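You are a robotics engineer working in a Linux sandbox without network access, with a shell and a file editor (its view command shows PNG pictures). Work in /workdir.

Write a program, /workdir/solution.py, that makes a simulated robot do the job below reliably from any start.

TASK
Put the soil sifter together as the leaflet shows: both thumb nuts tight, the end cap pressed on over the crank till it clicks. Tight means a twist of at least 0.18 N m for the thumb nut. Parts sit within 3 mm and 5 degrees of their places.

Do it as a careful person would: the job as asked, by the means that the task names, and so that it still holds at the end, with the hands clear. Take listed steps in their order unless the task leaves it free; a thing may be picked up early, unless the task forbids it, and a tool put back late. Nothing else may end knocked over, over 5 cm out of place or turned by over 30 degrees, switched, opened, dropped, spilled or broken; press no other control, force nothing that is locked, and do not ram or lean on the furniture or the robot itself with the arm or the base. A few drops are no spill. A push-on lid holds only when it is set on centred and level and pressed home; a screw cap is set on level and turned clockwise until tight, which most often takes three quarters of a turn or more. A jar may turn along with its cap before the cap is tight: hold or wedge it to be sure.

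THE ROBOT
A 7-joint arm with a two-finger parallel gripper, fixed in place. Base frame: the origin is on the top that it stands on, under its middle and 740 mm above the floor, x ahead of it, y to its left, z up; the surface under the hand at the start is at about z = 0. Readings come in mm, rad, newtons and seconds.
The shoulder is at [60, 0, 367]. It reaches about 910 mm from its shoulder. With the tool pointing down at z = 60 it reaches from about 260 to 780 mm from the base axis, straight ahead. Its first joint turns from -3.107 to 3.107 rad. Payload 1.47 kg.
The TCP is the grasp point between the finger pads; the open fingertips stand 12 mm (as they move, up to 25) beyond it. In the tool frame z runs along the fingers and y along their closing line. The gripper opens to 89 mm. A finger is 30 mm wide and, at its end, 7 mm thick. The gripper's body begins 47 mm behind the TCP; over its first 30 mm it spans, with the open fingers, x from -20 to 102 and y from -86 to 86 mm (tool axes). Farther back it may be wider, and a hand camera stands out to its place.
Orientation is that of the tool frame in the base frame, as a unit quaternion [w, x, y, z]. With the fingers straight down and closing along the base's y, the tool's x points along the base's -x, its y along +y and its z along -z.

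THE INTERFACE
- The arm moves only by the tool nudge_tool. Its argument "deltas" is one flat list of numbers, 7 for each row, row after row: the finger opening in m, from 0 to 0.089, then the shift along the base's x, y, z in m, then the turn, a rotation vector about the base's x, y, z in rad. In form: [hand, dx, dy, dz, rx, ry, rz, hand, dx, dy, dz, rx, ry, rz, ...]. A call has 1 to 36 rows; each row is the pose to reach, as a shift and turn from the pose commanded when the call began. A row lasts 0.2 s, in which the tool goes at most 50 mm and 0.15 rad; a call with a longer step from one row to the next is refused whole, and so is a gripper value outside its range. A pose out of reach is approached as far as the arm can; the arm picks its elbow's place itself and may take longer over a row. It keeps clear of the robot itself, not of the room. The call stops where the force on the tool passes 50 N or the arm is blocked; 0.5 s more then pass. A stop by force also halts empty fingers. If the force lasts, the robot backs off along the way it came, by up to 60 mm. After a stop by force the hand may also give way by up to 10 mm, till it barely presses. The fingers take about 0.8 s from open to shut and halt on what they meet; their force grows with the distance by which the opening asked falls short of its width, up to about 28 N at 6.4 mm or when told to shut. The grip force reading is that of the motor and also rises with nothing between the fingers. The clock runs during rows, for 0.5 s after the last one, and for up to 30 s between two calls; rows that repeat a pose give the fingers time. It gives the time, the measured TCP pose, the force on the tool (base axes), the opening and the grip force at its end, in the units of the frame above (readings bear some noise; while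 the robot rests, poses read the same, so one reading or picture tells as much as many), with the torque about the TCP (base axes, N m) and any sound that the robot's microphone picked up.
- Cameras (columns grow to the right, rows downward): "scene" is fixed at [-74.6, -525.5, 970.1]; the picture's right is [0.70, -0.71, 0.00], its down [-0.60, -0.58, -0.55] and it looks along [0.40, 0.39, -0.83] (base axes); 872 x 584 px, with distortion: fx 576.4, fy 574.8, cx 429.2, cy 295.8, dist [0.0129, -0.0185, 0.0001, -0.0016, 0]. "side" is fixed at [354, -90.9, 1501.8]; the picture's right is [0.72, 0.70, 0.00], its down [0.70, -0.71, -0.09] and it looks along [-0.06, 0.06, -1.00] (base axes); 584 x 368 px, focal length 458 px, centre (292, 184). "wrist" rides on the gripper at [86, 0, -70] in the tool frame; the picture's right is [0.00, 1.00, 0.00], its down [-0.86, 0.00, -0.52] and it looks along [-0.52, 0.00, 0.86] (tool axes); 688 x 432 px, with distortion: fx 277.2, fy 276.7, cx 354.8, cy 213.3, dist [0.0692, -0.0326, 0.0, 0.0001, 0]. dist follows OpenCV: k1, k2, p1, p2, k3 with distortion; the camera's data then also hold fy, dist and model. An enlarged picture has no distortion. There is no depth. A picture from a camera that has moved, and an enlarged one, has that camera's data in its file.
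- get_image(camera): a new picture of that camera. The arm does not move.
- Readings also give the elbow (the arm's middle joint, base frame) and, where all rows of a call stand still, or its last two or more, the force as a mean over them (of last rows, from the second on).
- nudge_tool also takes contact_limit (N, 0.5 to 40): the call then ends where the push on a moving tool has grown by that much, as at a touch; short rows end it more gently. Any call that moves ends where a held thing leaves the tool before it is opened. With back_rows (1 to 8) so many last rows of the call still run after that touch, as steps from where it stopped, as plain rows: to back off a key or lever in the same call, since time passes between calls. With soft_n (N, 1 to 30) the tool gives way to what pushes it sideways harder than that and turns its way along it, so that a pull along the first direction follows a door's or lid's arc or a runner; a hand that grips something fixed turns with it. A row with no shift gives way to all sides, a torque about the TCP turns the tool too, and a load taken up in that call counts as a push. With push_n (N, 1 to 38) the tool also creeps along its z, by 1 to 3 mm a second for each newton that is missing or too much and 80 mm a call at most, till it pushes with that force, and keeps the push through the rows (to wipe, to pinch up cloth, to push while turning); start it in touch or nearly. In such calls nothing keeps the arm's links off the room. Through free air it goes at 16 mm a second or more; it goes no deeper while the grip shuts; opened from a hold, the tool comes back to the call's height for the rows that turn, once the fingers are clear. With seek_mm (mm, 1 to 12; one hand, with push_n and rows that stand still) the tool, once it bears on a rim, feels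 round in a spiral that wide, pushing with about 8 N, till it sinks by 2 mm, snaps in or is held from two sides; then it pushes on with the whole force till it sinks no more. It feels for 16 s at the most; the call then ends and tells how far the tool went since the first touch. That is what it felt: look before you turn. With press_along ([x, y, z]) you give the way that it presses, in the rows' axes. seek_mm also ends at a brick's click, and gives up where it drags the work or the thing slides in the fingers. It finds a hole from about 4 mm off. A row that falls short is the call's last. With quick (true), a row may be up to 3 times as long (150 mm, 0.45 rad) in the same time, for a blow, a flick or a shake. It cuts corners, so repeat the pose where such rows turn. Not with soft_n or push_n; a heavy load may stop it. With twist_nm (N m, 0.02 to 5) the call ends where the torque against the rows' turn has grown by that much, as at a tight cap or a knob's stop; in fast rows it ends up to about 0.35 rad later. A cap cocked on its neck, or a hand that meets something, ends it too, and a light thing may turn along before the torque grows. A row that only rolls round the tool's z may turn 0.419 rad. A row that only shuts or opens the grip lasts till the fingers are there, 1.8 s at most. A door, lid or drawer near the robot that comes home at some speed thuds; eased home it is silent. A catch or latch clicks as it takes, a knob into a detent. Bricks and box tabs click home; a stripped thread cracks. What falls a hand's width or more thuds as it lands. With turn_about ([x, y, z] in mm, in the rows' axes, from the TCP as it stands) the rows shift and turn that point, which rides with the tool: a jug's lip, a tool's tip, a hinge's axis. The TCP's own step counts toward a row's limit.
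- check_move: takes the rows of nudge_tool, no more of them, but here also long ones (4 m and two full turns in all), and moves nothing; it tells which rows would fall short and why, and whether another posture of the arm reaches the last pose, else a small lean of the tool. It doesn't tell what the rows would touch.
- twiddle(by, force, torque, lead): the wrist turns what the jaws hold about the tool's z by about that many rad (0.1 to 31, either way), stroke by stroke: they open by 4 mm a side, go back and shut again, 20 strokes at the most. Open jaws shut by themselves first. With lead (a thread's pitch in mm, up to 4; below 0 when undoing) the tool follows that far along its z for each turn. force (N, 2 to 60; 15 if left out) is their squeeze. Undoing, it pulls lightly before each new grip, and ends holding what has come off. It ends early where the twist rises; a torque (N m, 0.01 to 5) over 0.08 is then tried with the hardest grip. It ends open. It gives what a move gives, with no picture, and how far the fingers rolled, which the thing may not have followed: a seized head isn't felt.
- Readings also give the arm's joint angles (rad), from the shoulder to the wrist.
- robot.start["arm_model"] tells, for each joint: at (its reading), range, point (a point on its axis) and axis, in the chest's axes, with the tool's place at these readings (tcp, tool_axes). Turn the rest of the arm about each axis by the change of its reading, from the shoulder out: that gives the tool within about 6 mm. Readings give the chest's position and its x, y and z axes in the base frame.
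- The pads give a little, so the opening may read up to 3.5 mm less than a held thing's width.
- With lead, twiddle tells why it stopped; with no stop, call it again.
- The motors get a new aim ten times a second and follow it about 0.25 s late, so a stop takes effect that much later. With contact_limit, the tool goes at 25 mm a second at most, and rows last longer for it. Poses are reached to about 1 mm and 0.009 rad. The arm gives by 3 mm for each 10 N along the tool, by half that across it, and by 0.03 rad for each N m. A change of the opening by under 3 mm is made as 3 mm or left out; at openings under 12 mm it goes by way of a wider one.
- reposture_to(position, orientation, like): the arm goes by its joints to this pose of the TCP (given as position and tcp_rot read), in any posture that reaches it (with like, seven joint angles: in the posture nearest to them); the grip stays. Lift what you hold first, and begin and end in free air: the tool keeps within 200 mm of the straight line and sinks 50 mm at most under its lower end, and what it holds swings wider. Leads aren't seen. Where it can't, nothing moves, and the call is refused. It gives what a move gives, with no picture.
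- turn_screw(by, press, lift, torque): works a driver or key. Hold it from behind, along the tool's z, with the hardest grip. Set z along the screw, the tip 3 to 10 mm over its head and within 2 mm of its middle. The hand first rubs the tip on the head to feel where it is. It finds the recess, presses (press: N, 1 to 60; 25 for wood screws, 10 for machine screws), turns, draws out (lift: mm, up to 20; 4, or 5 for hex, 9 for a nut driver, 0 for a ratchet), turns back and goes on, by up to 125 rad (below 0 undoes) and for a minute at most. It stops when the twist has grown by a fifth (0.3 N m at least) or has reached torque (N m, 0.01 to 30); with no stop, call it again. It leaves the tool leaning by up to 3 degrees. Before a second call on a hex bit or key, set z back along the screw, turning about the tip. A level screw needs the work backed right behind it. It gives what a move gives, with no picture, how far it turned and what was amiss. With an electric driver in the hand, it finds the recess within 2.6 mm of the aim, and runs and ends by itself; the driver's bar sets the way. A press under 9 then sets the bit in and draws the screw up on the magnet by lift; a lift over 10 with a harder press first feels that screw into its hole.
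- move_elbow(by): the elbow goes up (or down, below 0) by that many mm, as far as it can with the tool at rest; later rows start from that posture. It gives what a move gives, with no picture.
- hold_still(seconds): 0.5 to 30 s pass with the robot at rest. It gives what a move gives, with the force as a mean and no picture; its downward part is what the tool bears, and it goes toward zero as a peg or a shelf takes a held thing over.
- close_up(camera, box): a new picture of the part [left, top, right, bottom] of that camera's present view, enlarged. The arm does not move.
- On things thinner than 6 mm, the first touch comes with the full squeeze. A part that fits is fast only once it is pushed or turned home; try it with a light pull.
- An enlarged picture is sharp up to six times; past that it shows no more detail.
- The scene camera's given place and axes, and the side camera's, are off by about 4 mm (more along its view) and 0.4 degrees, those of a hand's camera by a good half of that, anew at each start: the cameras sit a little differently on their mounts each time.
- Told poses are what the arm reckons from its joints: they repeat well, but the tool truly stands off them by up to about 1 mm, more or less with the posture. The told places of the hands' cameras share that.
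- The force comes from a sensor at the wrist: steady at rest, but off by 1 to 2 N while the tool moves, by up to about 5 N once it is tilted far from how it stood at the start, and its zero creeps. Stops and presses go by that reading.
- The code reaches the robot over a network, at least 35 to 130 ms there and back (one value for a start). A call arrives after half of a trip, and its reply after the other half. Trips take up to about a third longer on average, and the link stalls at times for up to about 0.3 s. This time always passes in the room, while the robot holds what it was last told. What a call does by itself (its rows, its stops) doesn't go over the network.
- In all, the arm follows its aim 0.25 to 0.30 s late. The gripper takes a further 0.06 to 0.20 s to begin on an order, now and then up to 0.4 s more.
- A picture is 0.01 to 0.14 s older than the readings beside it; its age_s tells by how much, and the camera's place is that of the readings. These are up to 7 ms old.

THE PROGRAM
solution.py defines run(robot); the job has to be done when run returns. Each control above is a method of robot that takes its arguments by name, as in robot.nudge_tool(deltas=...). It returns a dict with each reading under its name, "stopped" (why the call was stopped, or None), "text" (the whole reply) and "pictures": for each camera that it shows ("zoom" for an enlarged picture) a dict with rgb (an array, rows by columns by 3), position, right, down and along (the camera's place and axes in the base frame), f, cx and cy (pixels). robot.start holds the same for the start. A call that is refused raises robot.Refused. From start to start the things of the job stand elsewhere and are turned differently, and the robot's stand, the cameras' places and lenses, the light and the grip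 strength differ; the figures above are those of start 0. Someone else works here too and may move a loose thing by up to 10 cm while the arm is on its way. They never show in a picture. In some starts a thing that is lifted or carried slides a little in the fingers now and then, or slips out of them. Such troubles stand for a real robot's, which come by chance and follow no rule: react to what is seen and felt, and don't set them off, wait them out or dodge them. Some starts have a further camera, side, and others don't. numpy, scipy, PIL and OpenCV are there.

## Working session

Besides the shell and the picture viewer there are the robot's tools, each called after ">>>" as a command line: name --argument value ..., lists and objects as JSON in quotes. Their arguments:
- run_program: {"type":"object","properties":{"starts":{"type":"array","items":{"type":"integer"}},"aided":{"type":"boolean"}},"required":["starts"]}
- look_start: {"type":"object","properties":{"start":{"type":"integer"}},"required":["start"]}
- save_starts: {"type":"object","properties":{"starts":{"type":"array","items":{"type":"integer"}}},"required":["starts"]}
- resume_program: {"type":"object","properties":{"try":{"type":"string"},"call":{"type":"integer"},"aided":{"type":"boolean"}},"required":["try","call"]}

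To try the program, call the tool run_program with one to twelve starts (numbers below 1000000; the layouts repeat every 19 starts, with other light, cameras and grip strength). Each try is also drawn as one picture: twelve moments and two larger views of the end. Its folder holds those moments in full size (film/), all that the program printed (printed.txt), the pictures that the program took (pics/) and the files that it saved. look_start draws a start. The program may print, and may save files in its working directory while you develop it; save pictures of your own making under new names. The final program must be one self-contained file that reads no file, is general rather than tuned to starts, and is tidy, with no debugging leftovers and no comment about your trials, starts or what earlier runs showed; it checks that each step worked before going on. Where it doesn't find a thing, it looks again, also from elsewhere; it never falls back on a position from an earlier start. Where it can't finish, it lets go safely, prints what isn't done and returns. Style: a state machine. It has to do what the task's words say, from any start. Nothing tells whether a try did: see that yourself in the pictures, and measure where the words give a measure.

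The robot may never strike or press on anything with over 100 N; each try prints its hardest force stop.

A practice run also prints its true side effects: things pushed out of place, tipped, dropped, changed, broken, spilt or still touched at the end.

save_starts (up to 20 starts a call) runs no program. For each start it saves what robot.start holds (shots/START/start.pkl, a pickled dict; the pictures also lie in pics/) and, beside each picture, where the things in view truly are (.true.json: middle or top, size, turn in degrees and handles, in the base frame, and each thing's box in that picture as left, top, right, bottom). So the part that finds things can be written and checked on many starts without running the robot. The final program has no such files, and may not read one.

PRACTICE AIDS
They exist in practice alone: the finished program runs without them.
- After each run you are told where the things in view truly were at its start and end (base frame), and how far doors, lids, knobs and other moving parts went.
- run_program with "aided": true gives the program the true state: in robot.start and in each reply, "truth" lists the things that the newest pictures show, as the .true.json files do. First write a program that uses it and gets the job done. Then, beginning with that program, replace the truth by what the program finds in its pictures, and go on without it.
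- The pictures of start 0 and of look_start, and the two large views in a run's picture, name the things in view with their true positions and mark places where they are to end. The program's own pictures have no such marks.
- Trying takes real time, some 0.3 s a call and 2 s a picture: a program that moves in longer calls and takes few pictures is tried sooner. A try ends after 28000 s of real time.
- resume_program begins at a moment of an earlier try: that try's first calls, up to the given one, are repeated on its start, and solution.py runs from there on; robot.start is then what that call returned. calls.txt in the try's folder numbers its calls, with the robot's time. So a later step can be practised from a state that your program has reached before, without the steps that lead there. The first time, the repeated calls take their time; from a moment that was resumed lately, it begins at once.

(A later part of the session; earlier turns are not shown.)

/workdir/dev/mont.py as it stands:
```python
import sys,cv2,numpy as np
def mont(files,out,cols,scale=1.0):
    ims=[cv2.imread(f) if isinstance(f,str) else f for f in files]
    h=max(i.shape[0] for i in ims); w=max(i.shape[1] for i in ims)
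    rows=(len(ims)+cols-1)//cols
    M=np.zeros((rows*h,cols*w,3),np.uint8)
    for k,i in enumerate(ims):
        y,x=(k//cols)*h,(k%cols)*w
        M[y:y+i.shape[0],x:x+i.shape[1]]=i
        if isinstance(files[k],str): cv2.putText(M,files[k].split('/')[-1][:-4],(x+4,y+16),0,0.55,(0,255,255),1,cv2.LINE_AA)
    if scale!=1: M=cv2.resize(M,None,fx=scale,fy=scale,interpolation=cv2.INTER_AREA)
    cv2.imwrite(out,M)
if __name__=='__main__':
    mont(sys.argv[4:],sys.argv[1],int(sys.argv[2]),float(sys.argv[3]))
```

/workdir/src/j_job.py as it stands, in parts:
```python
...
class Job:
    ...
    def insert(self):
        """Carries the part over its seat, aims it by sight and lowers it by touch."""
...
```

>>> run_program --starts '[256,245,249,251,253,254,255,240,244,246,257,241]' --aided true

```text
start 256: the program ran to its end; ended at 736 s after 443 calls; force stops 0; side effects: none; picture: runs/040_start256/film.png
truly, at the start (base frame, mm): sifter stand middle [341.0, 81.0, 68.0], turned 158.0 degrees; sifter drum middle [238.0, 342.0, 35.0], turned -90.0 degrees; blue mesh middle [392.0, 476.0, 19.0], turned -90.0 degrees; red paddle middle [435.0, -192.0, 52.0], turned 166.0 degrees; green bridge middle [176.0, -210.0, 26.0], turned -89.0 degrees; crank middle [403.0, -309.0, 33.0], turned 116.0 degrees; thumb nut middle [291.0, -131.0, 17.0], turned 159.0 degrees; thumb nut middle [315.0, -288.0, 17.0], turned 49.0 degrees; yellow end cap middle [298.0, -221.0, 17.0], turned -142.0 degrees; sifter leaflet middle [590.0, 80.0, 133.0], turned -90.0 degrees; left sifter parts board middle [310.0, 404.0, 5.0], turned -90.0 degrees; right sifter parts board middle [296.0, -207.0, 19.0], turned -89.0 degrees
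truly, at the end (base frame, mm): sifter stand middle [341.0, 81.0, 68.0], turned 158.0 degrees; sifter drum middle [342.0, 82.0, 84.0], turned 158.0 degrees; blue mesh middle [342.0, 81.0, 81.0], turned -152.0 degrees; red paddle middle [342.0, 81.0, 121.0], turned -23.0 degrees; green bridge middle [357.0, 118.0, 115.0], turned -25.0 degrees; crank middle [403.0, -309.0, 33.0], turned 116.0 degrees; thumb nut middle [291.0, -131.0, 17.0], turned 159.0 degrees; thumb nut middle [315.0, -288.0, 17.0], turned 49.0 degrees; yellow end cap middle [298.0, -221.0, 17.0], turned -142.0 degrees; sifter leaflet middle [590.0, 80.0, 133.0], turned -90.0 degrees; left sifter parts board middle [310.0, 404.0, 5.0], turned -90.0 degrees
170 setback: the part slipped from the fingers (test)
421 setback: the part slipped from the fingers (test)
496 setback: found no way to take the bridge
613 setback: found no way to take the bridge
631 setback: found no way to take the bridge
649 setback: found no way to take the bridge
667 setback: found no way to take the bridge
685 setback: found no way to take the bridge
702 setback: found no way to take the bridge
719 setback: found no way to take the bridge
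736 setback: found no way to take the bridge
Not done: bridge, thumb nut, thumb nut, crank, end cap (found no way to take the bridge).

start 245: the program ran to its end; ended at 671 s after 389 calls; force stops 0; side effects: none; picture: runs/040_start245/film.png
truly, at the start (base frame, mm): sifter stand middle [309.0, -111.0, 68.0], turned 32.0 degrees; sifter drum middle [248.0, 123.0, 35.0], turned -90.0 degrees; blue mesh middle [464.0, 220.0, 19.0], turned 12.0 degrees; red paddle middle [364.0, -372.0, 52.0], turned 58.0 degrees; green bridge middle [200.0, -425.0, 26.0], turned -90.0 degrees; crank middle [349.0, -485.0, 30.0], turned 150.0 degrees; thumb nut middle [280.0, -335.0, 17.0], turned -90.0 degrees; thumb nut middle [475.0, -377.0, 17.0], turned -59.0 degrees; yellow end cap middle [279.0, -539.0, 17.0], turned -139.0 degrees; sifter leaflet middle [590.0, -120.0, 133.0], turned -90.0 degrees; left sifter parts board middle [320.0, 185.0, 5.0], turned -90.0 degrees; potted snake plant middle [602.0, 435.0, 289.0], turned 90.0 degrees
truly, at the end (base frame, mm): sifter stand middle [309.0, -111.0, 68.0], turned 32.0 degrees; sifter drum middle [309.0, -110.0, 84.0], turned 92.0 degrees; blue mesh middle [309.0, -111.0, 81.0], turned -150.0 degrees; red paddle middle [309.0, -110.0, 121.0], turned -148.0 degrees; green bridge middle [309.0, -110.0, 123.0], turned -148.0 degrees; crank middle [349.0, -485.0, 30.0], turned 150.0 degrees; thumb nut middle [280.0, -335.0, 17.0], turned -90.0 degrees; thumb nut middle [475.0, -377.0, 17.0], turned -59.0 degrees; yellow end cap middle [279.0, -539.0, 17.0], turned -139.0 degrees; sifter leaflet middle [590.0, -120.0, 133.0], turned -90.0 degrees; left sifter parts board middle [320.0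, 185.0, 5.0], turned -90.0 degrees; right sifter parts board middle [320.0, -425.0, 19.0], turned -90.0 degrees
205 setback: the part slipped from the fingers (test)
419 setback: the part slipped from the fingers (test)
BRIDGE DONE

start 249: the program ran to its end; ended at 591 s after 356 calls; force stops 0; side effects: none; picture: runs/040_start249/film.png
truly, at the start (base frame, mm): sifter stand middle [289.0, 89.0, 68.0], turned 81.0 degrees; sifter drum middle [218.0, 341.0, 35.0], turned -91.0 degrees; blue mesh middle [399.0, 413.0, 19.0], turned -97.0 degrees; red paddle middle [289.0, -136.0, 52.0], turned -180.0 degrees; green bridge middle [190.0, -238.0, 26.0], turned -92.0 degrees; crank middle [370.0, -382.0, 30.0], turned 138.0 degrees; thumb nut middle [332.0, -253.0, 17.0], turned -33.0 degrees; thumb nut middle [383.0, -203.0, 17.0], turned 10.0 degrees; yellow end cap middle [447.0, -239.0, 17.0], turned 102.0 degrees; sifter leaflet middle [590.0, 80.0, 133.0], turned -90.0 degrees; right sifter parts board middle [309.0, -242.0, 19.0], turned -92.0 degrees
truly, at the end (base frame, mm): sifter stand middle [289.0, 89.0, 68.0], turned 81.0 degrees; sifter drum middle [288.0, 90.0, 84.0], turned 141.0 degrees; blue mesh middle [288.0, 90.0, 81.0], turned 56.0 degrees; red paddle middle [288.0, 89.0, 121.0], turned -100.0 degrees; green bridge middle [289.0, 89.0, 123.0], turned 81.0 degrees; crank middle [370.0, -382.0, 30.0], turned 138.0 degrees; thumb nut middle [332.0, -253.0, 17.0], turned -33.0 degrees; thumb nut middle [383.0, -203.0, 17.0], turned 10.0 degrees; yellow end cap middle [447.0, -239.0, 17.0], turned 102.0 degrees; sifter leaflet middle [590.0, 80.0, 133.0], turned -90.0 degrees; left sifter parts board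 middle [291.0, 401.0, 5.0], turned -91.0 degrees; right sifter parts board middle [309.0, -242.0, 19.0], turned -92.0 degrees
232 setback: the part slipped from the fingers (test)
318 setback: the paddle is not where it was
418 setback: the part slipped from the fingers (test)
BRIDGE DONE

start 251: the program ran to its end; ended at 768 s after 487 calls; force stops 0; side effects: none; picture: runs/040_start251/film.png
truly, at the start (base frame, mm): sifter stand middle [325.0, -120.0, 68.0], turned 74.0 degrees; sifter drum middle [248.0, 123.0, 35.0], turned -90.0 degrees; blue mesh middle [402.0, 257.0, 19.0], turned -90.0 degrees; red paddle middle [385.0, -422.0, 52.0], turned -17.0 degrees; green bridge middle [200.0, -425.0, 26.0], turned -90.0 degrees; crank middle [371.0, -533.0, 30.0], turned -14.0 degrees; thumb nut middle [487.0, -383.0, 13.0], turned 99.0 degrees; thumb nut middle [490.0, -428.0, 10.0], turned -69.0 degrees; yellow end cap middle [280.0, -500.0, 17.0], turned -90.0 degrees; right sifter parts board middle [320.0, -425.0, 19.0], turned -90.0 degrees
truly, at the end (base frame, mm): sifter stand middle [324.0, -121.0, 68.0], turned 74.0 degrees; sifter drum middle [324.0, -121.0, 84.0], turned -116.0 degrees; blue mesh middle [323.0, -121.0, 81.0], turned 92.0 degrees; red paddle middle [324.0, -121.0, 121.0], turned -107.0 degrees; green bridge middle [324.0, -121.0, 123.0], turned -106.0 degrees; crank middle [371.0, -533.0, 30.0], turned -14.0 degrees; thumb nut middle [487.0, -383.0, 13.0], turned 99.0 degrees; thumb nut middle [490.0, -428.0, 10.0], turned -69.0 degrees; yellow end cap middle [280.0, -500.0, 17.0], turned -90.0 degrees; sifter leaflet middle [591.0, -120.0, 133.0], turned -90.0 degrees; right sifter parts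 board middle [320.0, -425.0, 19.0], turned -90.0 degrees; left sifter parts board middle [320.0, 185.0, 5.0], turned -90.0 degrees
256 setback: the part slipped from the fingers (test)
424 setback: the part slipped from the fingers (test)
BRIDGE DONE

start 253: the program ran to its end; ended at 563 s after 361 calls; force stops 0; side effects: none; picture: runs/040_start253/film.png
truly, at the start (base frame, mm): sifter stand middle [266.0, -171.0, 68.0], turned 69.0 degrees; sifter drum middle [237.0, 72.0, 35.0], turned -86.0 degrees; blue mesh middle [432.0, 189.0, 19.0], turned 86.0 degrees; red paddle middle [430.0, -456.0, 52.0], turned 72.0 degrees; green bridge middle [200.0, -475.0, 26.0], turned -90.0 degrees; crank middle [435.0, -629.0, 25.0], turned 89.0 degrees; thumb nut middle [280.0, -385.0, 17.0], turned -90.0 degrees; thumb nut middle [345.0, -424.0, 17.0], turned 176.0 degrees; yellow end cap middle [337.0, -577.0, 17.0], turned 72.0 degrees; right sifter parts board middle [320.0, -475.0, 19.0], turned -90.0 degrees; sifter leaflet middle [590.0, -170.0, 133.0], turned -90.0 degrees
truly, at the end (base frame, mm): sifter stand middle [266.0, -170.0, 68.0], turned 69.0 degrees; sifter drum middle [267.0, -170.0, 84.0], turned 9.0 degrees; blue mesh middle [267.0, -169.0, 81.0], turned -113.0 degrees; red paddle middle [267.0, -170.0, 121.0], turned 69.0 degrees; green bridge middle [267.0, -171.0, 123.0], turned -111.0 degrees; crank middle [435.0, -629.0, 25.0], turned 89.0 degrees; thumb nut middle [280.0, -385.0, 17.0], turned -90.0 degrees; thumb nut middle [345.0, -424.0, 17.0], turned 176.0 degrees; sifter leaflet middle [590.0, -170.0, 133.0], turned -90.0 degrees; right sifter parts board middle [320.0, -475.0, 19.0], turned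 -90.0 degrees; left sifter parts board middle [304.0, 139.0, 5.0], turned -86.0 degrees
208 setback: the part slipped from the fingers (test)
362 setback: the part slipped from the fingers (test)
BRIDGE DONE

start 254: the program ran to its end; ended at 720 s after 438 calls; force stops 0; side effects: none; picture: runs/040_start254/film.png
truly, at the start (base frame, mm): sifter stand middle [335.0, -116.0, 68.0], turned 83.0 degrees; sifter drum middle [222.0, 111.0, 35.0], turned -89.0 degrees; blue mesh middle [460.0, 230.0, 18.0], turned -118.0 degrees; red paddle middle [406.0, -412.0, 52.0], turned -16.0 degrees; green bridge middle [179.0, -407.0, 26.0], turned -92.0 degrees; crank middle [324.0, -487.0, 30.0], turned -173.0 degrees; thumb nut middle [311.0, -410.0, 17.0], turned 176.0 degrees; thumb nut middle [443.0, -567.0, 17.0], turned -4.0 degrees; yellow end cap middle [285.0, -542.0, 17.0], turned -34.0 degrees; sifter leaflet middle [593.0, -139.0, 133.0], turned -91.0 degrees; left sifter parts board middle [293.0, 173.0, 5.0], turned -89.0 degrees
truly, at the end (base frame, mm): sifter stand middle [335.0, -116.0, 68.0], turned 83.0 degrees; sifter drum middle [334.0, -116.0, 84.0], turned 23.0 degrees; blue mesh middle [334.0, -116.0, 81.0], turned -14.0 degrees; red paddle middle [334.0, -116.0, 121.0], turned -97.0 degrees; green bridge middle [441.0, -126.0, 5.0], turned -96.0 degrees; crank middle [324.0, -487.0, 30.0], turned -173.0 degrees; thumb nut middle [311.0, -410.0, 17.0], turned 176.0 degrees; thumb nut middle [443.0, -567.0, 17.0], turned -4.0 degrees; yellow end cap middle [285.0, -542.0, 17.0], turned -34.0 degrees; sifter leaflet middle [593.0, -139.0, 133.0], turned -91.0 degrees; right sifter parts board middle [299.0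, -412.0, 19.0], turned -92.0 degrees; left sifter parts board middle [293.0, 173.0, 5.0], turned -89.0 degrees
208 setback: the part slipped from the fingers (test)
356 setback: the drum is not where it was
540 setback: the part slipped from the fingers (test)
567 setback: found no way to take the bridge
582 setback: found no way to take the bridge
601 setback: found no way to take the bridge
623 setback: found no way to take the bridge
645 setback: found no way to take the bridge
665 setback: found no way to take the bridge
686 setback: found no way to take the bridge
704 setback: found no way to take the bridge
720 setback: found no way to take the bridge
Not done: bridge, thumb nut, thumb nut, crank, end cap (found no way to take the bridge).

start 255: the program ran to its end; ended at 670 s after 428 calls; force stops 0; side effects: none; picture: runs/040_start255/film.png
truly, at the start (base frame, mm): sifter stand middle [318.0, -304.0, 68.0], turned -80.0 degrees; sifter drum middle [235.0, -67.0, 35.0], turned -90.0 degrees; blue mesh middle [438.0, 46.0, 19.0], turned -2.0 degrees; red paddle middle [360.0, -705.0, 52.0], turned -165.0 degrees; green bridge middle [200.0, -625.0, 26.0], turned -90.0 degrees; crank middle [339.0, -566.0, 30.0], turned -113.0 degrees; thumb nut middle [489.0, -657.0, 12.0], turned -124.0 degrees; thumb nut middle [280.0, -615.0, 17.0], turned -90.0 degrees; yellow end cap middle [286.0, -568.0, 17.0], turned -21.0 degrees; sifter leaflet middle [590.0, -320.0, 133.0], turned -90.0 degrees; left sifter parts board middle [307.0, -5.0, 5.0], turned -90.0 degrees
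truly, at the end (base frame, mm): sifter stand middle [318.0, -304.0, 68.0], turned -80.0 degrees; sifter drum middle [317.0, -305.0, 84.0], turned -80.0 degrees; blue mesh middle [316.0, -305.0, 81.0], turned 107.0 degrees; red paddle middle [318.0, -305.0, 121.0], turned -81.0 degrees; green bridge middle [318.0, -304.0, 123.0], turned -81.0 degrees; crank middle [339.0, -566.0, 30.0], turned -113.0 degrees; thumb nut middle [489.0, -657.0, 12.0], turned -124.0 degrees; thumb nut middle [280.0, -615.0, 17.0], turned -90.0 degrees; yellow end cap middle [286.0, -568.0, 17.0], turned -21.0 degrees; sifter leaflet middle [590.0, -320.0, 133.0], turned -90.0 degrees; left sifter parts board middle [307.0, -5.0, 5.0], turned -90.0 degrees; right sifter parts board middle [320.0, -625.0, 19.0], turned -90.0 degrees
truly, parts that move: brown carton right bottom flap turns from 90 (shut) to 0 (open) degrees: -0 at the start, -0 to -0 on the way, -0 at the end; brown carton right wall turns from 90 (shut) to 0 (open) degrees: 2 at the start, 2 to 2 on the way, 2 at the end; brown carton back bottom flap turns from 90 (shut) to 0 (open) degrees: 0 at the start, 0 to 0 on the way, 0 at the end
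294 setback: the part slipped from the fingers (test)
434 setback: the part slipped from the fingers
480 setback: the part slipped from the fingers (test)
BRIDGE DONE

start 240: the program ran to its end; ended at 587 s after 346 calls; force stops 0; side effects: none; picture: runs/040_start240/film.png
truly, at the start (base frame, mm): sifter stand middle [332.0, -76.0, 68.0], turned 150.0 degrees; sifter drum middle [238.0, 177.0, 35.0], turned -91.0 degrees; blue mesh middle [428.0, 242.0, 19.0], turned -174.0 degrees; red paddle middle [394.0, -319.0, 53.0], turned -93.0 degrees; green bridge middle [185.0, -372.0, 26.0], turned -93.0 degrees; crank middle [348.0, -484.0, 30.0], turned -80.0 degrees; thumb nut middle [320.0, -344.0, 17.0], turned -47.0 degrees; thumb nut middle [294.0, -394.0, 17.0], turned 175.0 degrees; yellow end cap middle [492.0, -499.0, 8.0], turned -160.0 degrees; right sifter parts board middle [305.0, -379.0, 19.0], turned -93.0 degrees
truly, at the end (base frame, mm): sifter stand middle [332.0, -76.0, 68.0], turned 150.0 degrees; sifter drum middle [332.0, -77.0, 84.0], turned -89.0 degrees; blue mesh middle [332.0, -77.0, 81.0], turned -8.0 degrees; red paddle middle [331.0, -77.0, 121.0], turned -29.0 degrees; green bridge middle [331.0, -76.0, 123.0], turned -30.0 degrees; crank middle [348.0, -484.0, 30.0], turned -80.0 degrees; thumb nut middle [320.0, -344.0, 17.0], turned -47.0 degrees; thumb nut middle [294.0, -394.0, 17.0], turned 175.0 degrees; yellow end cap middle [492.0, -499.0, 8.0], turned -160.0 degrees; sifter leaflet middle [590.0, -70.0, 133.0], turned -90.0 degrees; right sifter parts board middle [305.0, -379.0, 19.0], turned -93.0 degrees; left sifter parts board middle [312.0, 238.0, 5.0], turned -91.0 degrees
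185 setback: the part slipped from the fingers (test)
437 setback: the part slipped from the fingers (test)
BRIDGE DONE

start 244: the program ran to its end; ended at 838 s after 496 calls; force stops 0; side effects: none; picture: runs/040_start244/film.png
truly, at the start (base frame, mm): sifter stand middle [312.0, -316.0, 68.0], turned -163.0 degrees; sifter drum middle [241.0, -79.0, 35.0], turned 177.0 degrees; blue mesh middle [462.0, 48.0, 18.0], turned 21.0 degrees; red paddle middle [405.0, -560.0, 53.0], turned -90.0 degrees; green bridge middle [200.0, -625.0, 26.0], turned -90.0 degrees; crank middle [423.0, -675.0, 30.0], turned 148.0 degrees; thumb nut middle [279.0, -628.0, 17.0], turned -33.0 degrees; thumb nut middle [336.0, -693.0, 17.0], turned -102.0 degrees; yellow end cap middle [340.0, -572.0, 17.0], turned 174.0 degrees; left sifter parts board middle [291.0, -17.0, 5.0], turned -90.0 degrees; sifter leaflet middle [595.0, -323.0, 133.0], turned -89.0 degrees
truly, at the end (base frame, mm): sifter stand middle [312.0, -316.0, 68.0], turned -163.0 degrees; sifter drum middle [312.0, -316.0, 84.0], turned -43.0 degrees; blue mesh middle [311.0, -316.0, 81.0], turned -177.0 degrees; red paddle middle [312.0, -316.0, 121.0], turned -163.0 degrees; green bridge middle [312.0, -316.0, 123.0], turned 17.0 degrees; crank middle [423.0, -675.0, 30.0], turned 148.0 degrees; thumb nut middle [279.0, -628.0, 17.0], turned -33.0 degrees; thumb nut middle [336.0, -693.0, 17.0], turned -103.0 degrees; yellow end cap middle [340.0, -572.0, 17.0], turned 174.0 degrees; sifter leaflet middle [595.0, -323.0, 133.0], turned -89.0 degrees; left sifter parts board middle [291.0, -17.0, 5.0], turned -90.0 degrees; right sifter parts board middle [320.0, -625.0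, 19.0], turned -90.0 degrees
truly, parts that move: brown carton right bottom flap turns from 90 (shut) to 0 (open) degrees: -0 at the start, -0 to -0 on the way, -0 at the end; brown carton right wall turns from 90 (shut) to 0 (open) degrees: 2 at the start, 2 to 2 on the way, 2 at the end; brown carton back bottom flap turns from 90 (shut) to 0 (open) degrees: 0 at the start, 0 to 0 on the way, 0 at the end
226 setback: the part slipped from the fingers (test)
425 setback: the paddle is not where it was
534 setback: the part slipped from the fingers (test)
661 setback: the part slipped from the fingers
BRIDGE DONE

start 246: the program ran to its end; ended at 865 s after 549 calls; force stops 0; side effects: none; picture: runs/040_start246/film.png
truly, at the start (base frame, mm): sifter stand middle [314.0, -59.0, 68.0], turned -16.0 degrees; sifter drum middle [210.0, 174.0, 35.0], turned -93.0 degrees; blue mesh middle [436.0, 254.0, 19.0], turned 110.0 degrees; red paddle middle [405.0, -310.0, 53.0], turned -90.0 degrees; green bridge middle [200.0, -375.0, 26.0], turned -90.0 degrees; crank middle [434.0, -509.0, 33.0], turned 116.0 degrees; thumb nut middle [470.0, -338.0, 17.0], turned -104.0 degrees; thumb nut middle [287.0, -288.0, 17.0], turned 67.0 degrees; yellow end cap middle [351.0, -367.0, 17.0], turned 9.0 degrees; right sifter parts board middle [320.0, -375.0, 19.0], turned -90.0 degrees
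truly, at the end (base frame, mm): sifter stand middle [314.0, -59.0, 68.0], turned -16.0 degrees; sifter drum middle [315.0, -58.0, 84.0], turned 44.0 degrees; blue mesh middle [314.0, -57.0, 81.0], turned -93.0 degrees; red paddle middle [315.0, -57.0, 121.0], turned -17.0 degrees; green bridge middle [322.0, -36.0, 119.0], turned -16.0 degrees; crank middle [434.0, -509.0, 33.0], turned 116.0 degrees; thumb nut middle [470.0, -338.0, 17.0], turned -104.0 degrees; thumb nut middle [287.0, -288.0, 17.0], turned 67.0 degrees; yellow end cap middle [351.0, -367.0, 17.0], turned 9.0 degrees; sifter leaflet middle [590.0, -70.0, 133.0], turned -90.0 degrees; left sifter parts board middle [285.0, 232.0, 5.0], turned -93.0 degrees
260 setback: the part slipped from the fingers (test)
322 setback: found no way to take the mesh
568 setback: the part slipped from the fingers (test)
658 setback: found no way to take the bridge
747 setback: found no way to take the bridge
763 setback: found no way to take the bridge
781 setback: found no way to take the bridge
798 setback: found no way to take the bridge
815 setback: found no way to take the bridge
832 setback: found no way to take the bridge
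848 setback: found no way to take the bridge
865 setback: found no way to take the bridge
Not done: bridge, thumb nut, thumb nut, crank, end cap (found no way to take the bridge).

start 257: the program ran to its end; ended at 832 s after 492 calls; force stops 0; side effects: none; picture: runs/040_start257/film.png
truly, at the start (base frame, mm): sifter stand middle [307.0, -213.0, 68.0], turned -89.0 degrees; sifter drum middle [230.0, 48.0, 35.0], turned -90.0 degrees; blue mesh middle [411.0, 125.0, 19.0], turned -87.0 degrees; red paddle middle [404.0, -493.0, 53.0], turned -91.0 degrees; green bridge middle [198.0, -555.0, 26.0], turned -91.0 degrees; crank middle [291.0, -587.0, 30.0], turned 52.0 degrees; thumb nut middle [276.0, -479.0, 17.0], turned 85.0 degrees; thumb nut middle [488.0, -497.0, 12.0], turned -20.0 degrees; yellow end cap middle [440.0, -680.0, 17.0], turned 31.0 degrees; sifter leaflet middle [590.0, -220.0, 133.0], turned -90.0 degrees; left sifter parts board middle [302.0, 110.0, 5.0], turned -90.0 degrees
truly, at the end (base frame, mm): sifter stand middle [307.0, -213.0, 68.0], turned -89.0 degrees; sifter drum middle [306.0, -213.0, 84.0], turned -89.0 degrees; blue mesh middle [307.0, -213.0, 81.0], turned -103.0 degrees; red paddle middle [307.0, -213.0, 121.0], turned 90.0 degrees; green bridge middle [308.0, -213.0, 123.0], turned -90.0 degrees; crank middle [291.0, -587.0, 30.0], turned 52.0 degrees; thumb nut middle [276.0, -479.0, 17.0], turned 85.0 degrees; thumb nut middle [488.0, -497.0, 12.0], turned -20.0 degrees; yellow end cap middle [440.0, -680.0, 17.0], turned 31.0 degrees; sifter leaflet middle [590.0, -220.0, 133.0], turned -90.0 degrees; left sifter parts board middle [302.0, 110.0, 5.0], turned -90.0 degrees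; right sifter parts board middle [318.0, -556.0, 19.0], turned -91.0 degrees
208 setback: the part slipped from the fingers (test)
307 setback: the part slipped from the fingers
454 setback: the part slipped from the fingers (test)
BRIDGE DONE

start 241: the program ran to its end; ended at 619 s after 415 calls; force stops 0; side effects: none; picture: runs/040_start241/film.png
truly, at the start (base frame, mm): sifter stand middle [314.0, -164.0, 68.0], turned 89.0 degrees; sifter drum middle [248.0, 73.0, 35.0], turned -90.0 degrees; blue mesh middle [440.0, 146.0, 19.0], turned 163.0 degrees; red paddle middle [450.0, -639.0, 12.0], turned 7.0 degrees; green bridge middle [162.0, -483.0, 26.0], turned -82.0 degrees; crank middle [287.0, -393.0, 30.0], turned -95.0 degrees; thumb nut middle [306.0, -580.0, 17.0], turned -111.0 degrees; thumb nut middle [381.0, -396.0, 17.0], turned 144.0 degrees; yellow end cap middle [310.0, -454.0, 17.0], turned -80.0 degrees; right sifter parts board middle [281.0, -465.0, 19.0], turned -82.0 degrees
truly, at the end (base frame, mm): sifter stand middle [314.0, -164.0, 68.0], turned 89.0 degrees; sifter drum middle [313.0, -165.0, 84.0], turned 149.0 degrees; blue mesh middle [426.0, -274.0, 10.0], turned -124.0 degrees; red paddle middle [450.0, -639.0, 12.0], turned 7.0 degrees; green bridge middle [162.0, -483.0, 26.0], turned -82.0 degrees; crank middle [287.0, -393.0, 30.0], turned -95.0 degrees; thumb nut middle [306.0, -580.0, 17.0], turned -111.0 degrees; thumb nut middle [381.0, -396.0, 17.0], turned 144.0 degrees; yellow end cap middle [310.0, -454.0, 17.0], turned -80.0 degrees; sifter leaflet middle [595.0, -192.0, 133.0], turned -89.0 degrees; right sifter parts board middle [281.0, -465.0, 19.0], turned -82.0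 degrees; left sifter parts board middle [320.0, 135.0, 5.0], turned -90.0 degrees
249 setback: the part slipped from the fingers (test)
288 setback: the fingers missed the mesh
328 setback: the fingers missed the mesh
367 setback: the fingers missed the mesh
409 setback: the fingers missed the mesh
451 setback: the fingers missed the mesh
493 setback: the fingers missed the mesh
536 setback: the fingers missed the mesh
575 setback: the fingers missed the mesh
615 setback: the fingers missed the mesh
Not done: mesh, paddle, bridge, thumb nut, thumb nut, crank, end cap (the fingers missed the mesh).
```

```bash
cd /workdir; grep -n "DROPPED mesh" -A16 runs/040_start241/log.txt | cut -c1-190 | grep -v "RECOVER\|REVIEW"; for s in 256 246 254; do grep "locate bridge" runs/040_start$s/log.txt | tail -1 | cut -c1-170; done; python - <<'E'
import sys,re; sys.path.insert(0,'dev')
from mont import mont
fs=[]
for s,k in ((241,'mesh'),(256,'bridge'),(246,'bridge'),(254,'bridge')):
    v=int(re.findall(r'locate %s v(\d+)'%k,open(f'runs/040_start{s}/log.txt').read())[-1]); fs+=[f'runs/040_start{s}/v{v-1:03d}.jpg',f'runs/040_start{s}/v{v:03d}.jpg']
mont(fs,'/tmp/m.png',4,0.5)
E
```

```text
57:[ 249.1 #142] DROPPED mesh
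58-[ 249.1 #142] SETBACK the part slipped from the fingers (test)
61-[ 258.2 #150]   fit stand v28 score 0.66/0.66/0.66 n2 moved [0.1 0.4 0.2] at [ 313.8 -164.4   67.7] yaw 89.1 tilt 0.1 | err [-0.2 -0.4 -0.3] true yaw 89.0 tilt 0
62-[ 258.2 #150] FIND mesh q [-1.9  0.   1.2  2.1 -0.   1.   0.2] real 457
63-[ 266.5 #157]   guess mesh half 241 contrast 0.82 at [ 427. -274.   19.] 0.3s
64-[ 274.9 #163]   guess mesh half 132 contrast 0.83 at [ 428. -275.   19.] 0.3s
65-[ 274.9 #163]   locate mesh v30 score 0.71 0.7s at [ 427.3 -274.4   24.9] yaw -17.0 tilt 0.1 | err [ 0.3 -0.4 14.9] true yaw -124.0 tilt 180
66-[ 274.9 #163] PICK mesh q [-0.6  0.2  0.   2.3  0.   0.7 -1.7] real 481
67-[ 274.9 #163]   grasp direct True w 24 open 50.0 lean 0 cam [ 0.85 -0.53  0.  ] at [ 427. -274.   46.] slide [0. 0. 0.] 0.7s
68-[ 281.7 #167]   fit mesh v31 score 0.73 moved [0.2 0.1 0. ] at [ 427.6 -274.3   24.9] yaw -17.4 tilt 0.3 | err [ 0.6 -0.3 14.9] true yaw -124.0 tilt 180
69-[ 288.4 #171] SETBACK the fingers missed the mesh
72-[ 300.5 #180]   fit stand v32 score 0.69/0.69/0.69 n2 moved [-0.7 -0.6  0.3] at [ 313.3 -165.    68. ] yaw 89.3 tilt 0.1 | err [-0.7 -1.   0. ] true yaw 89.0 tilt 0
73-[ 300.5 #180] FIND mesh q [-1.1 -0.3  0.1  2.4  0.   1.   0.9] real 502
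[ 735.6 #443]   locate bridge v115 score 0.86 0.4s at [355.7 116.5 114.9] yaw 154.8 tilt 0.5 | err [-1.3 -1.5 -0.1] true yaw -25.0 tilt 0
[ 864.9 #547]   locate bridge v143 score 0.76 0.5s at [322.7 -34.8 119. ] yaw 164.1 tilt 18.1 | err [ 0.7  1.2 -0. ] true yaw -16.0 tilt 161
[ 720.1 #435]   locate bridge v90 score 0.83 0.4s at [ 441.2 -125.9    4.4] yaw 84.1 tilt 7.1 | err [ 0.2  0.1 -0.6] true yaw -96.0 tilt 0
```

View /tmp/m.png

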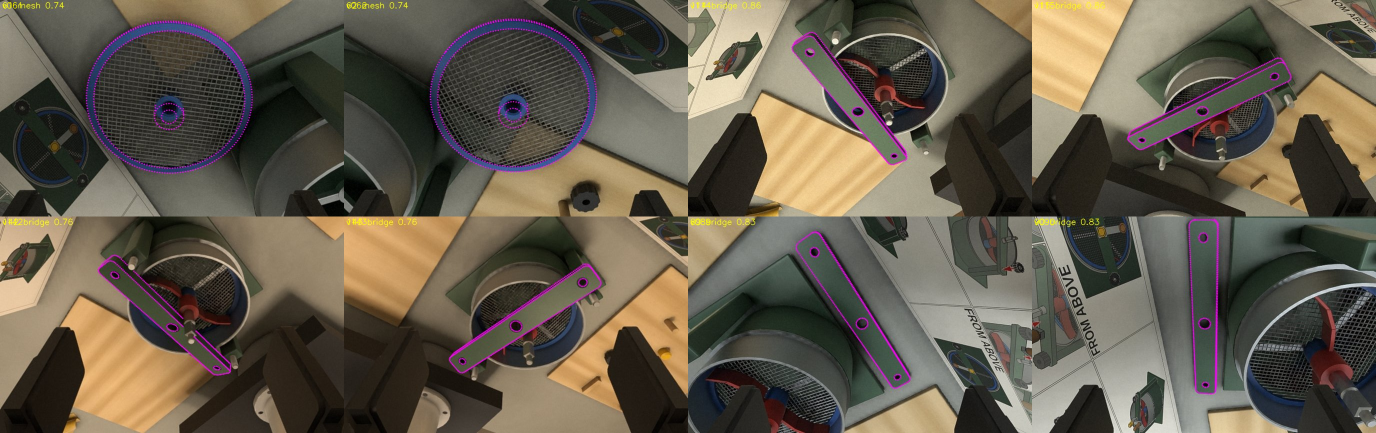

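```bash
cd /workdir && ls && wc -l src/*.py && ls runs | tail -5 && cat dev/mk.sh
```

```text
dev
pics
runs
shots
solution.py
src
start0
   187 src/a_geom.py
    98 src/b_shape.py
   202 src/c_vision.py
   405 src/d_arm.py
   136 src/e_parts.py
    66 src/f_eye.py
   186 src/g_find.py
   288 src/h_bench.py
   199 src/i_grip.py
   471 src/j_job.py
  2238 total
040_start253
040_start254
040_start255
040_start256
040_start257
#!/bin/bash
# mk.sh final | mk.sh dev SKIP_NUTS SIM_CAP REAL_CAP
cd /workdir
if [ "$1" = final ]; then cat src/*.py > solution.py; else (cat src/*.py; echo "SKIP_NUTS, SIM_CAP, REAL_CAP = $2, $3, $4"; cat dev/spy.py) > solution.py; fi
python -c "exec(open('solution.py').read().replace(\"open('log.txt', 'w')\",\"open('/tmp/log.txt','w')\"))"; wc -l solution.py
```

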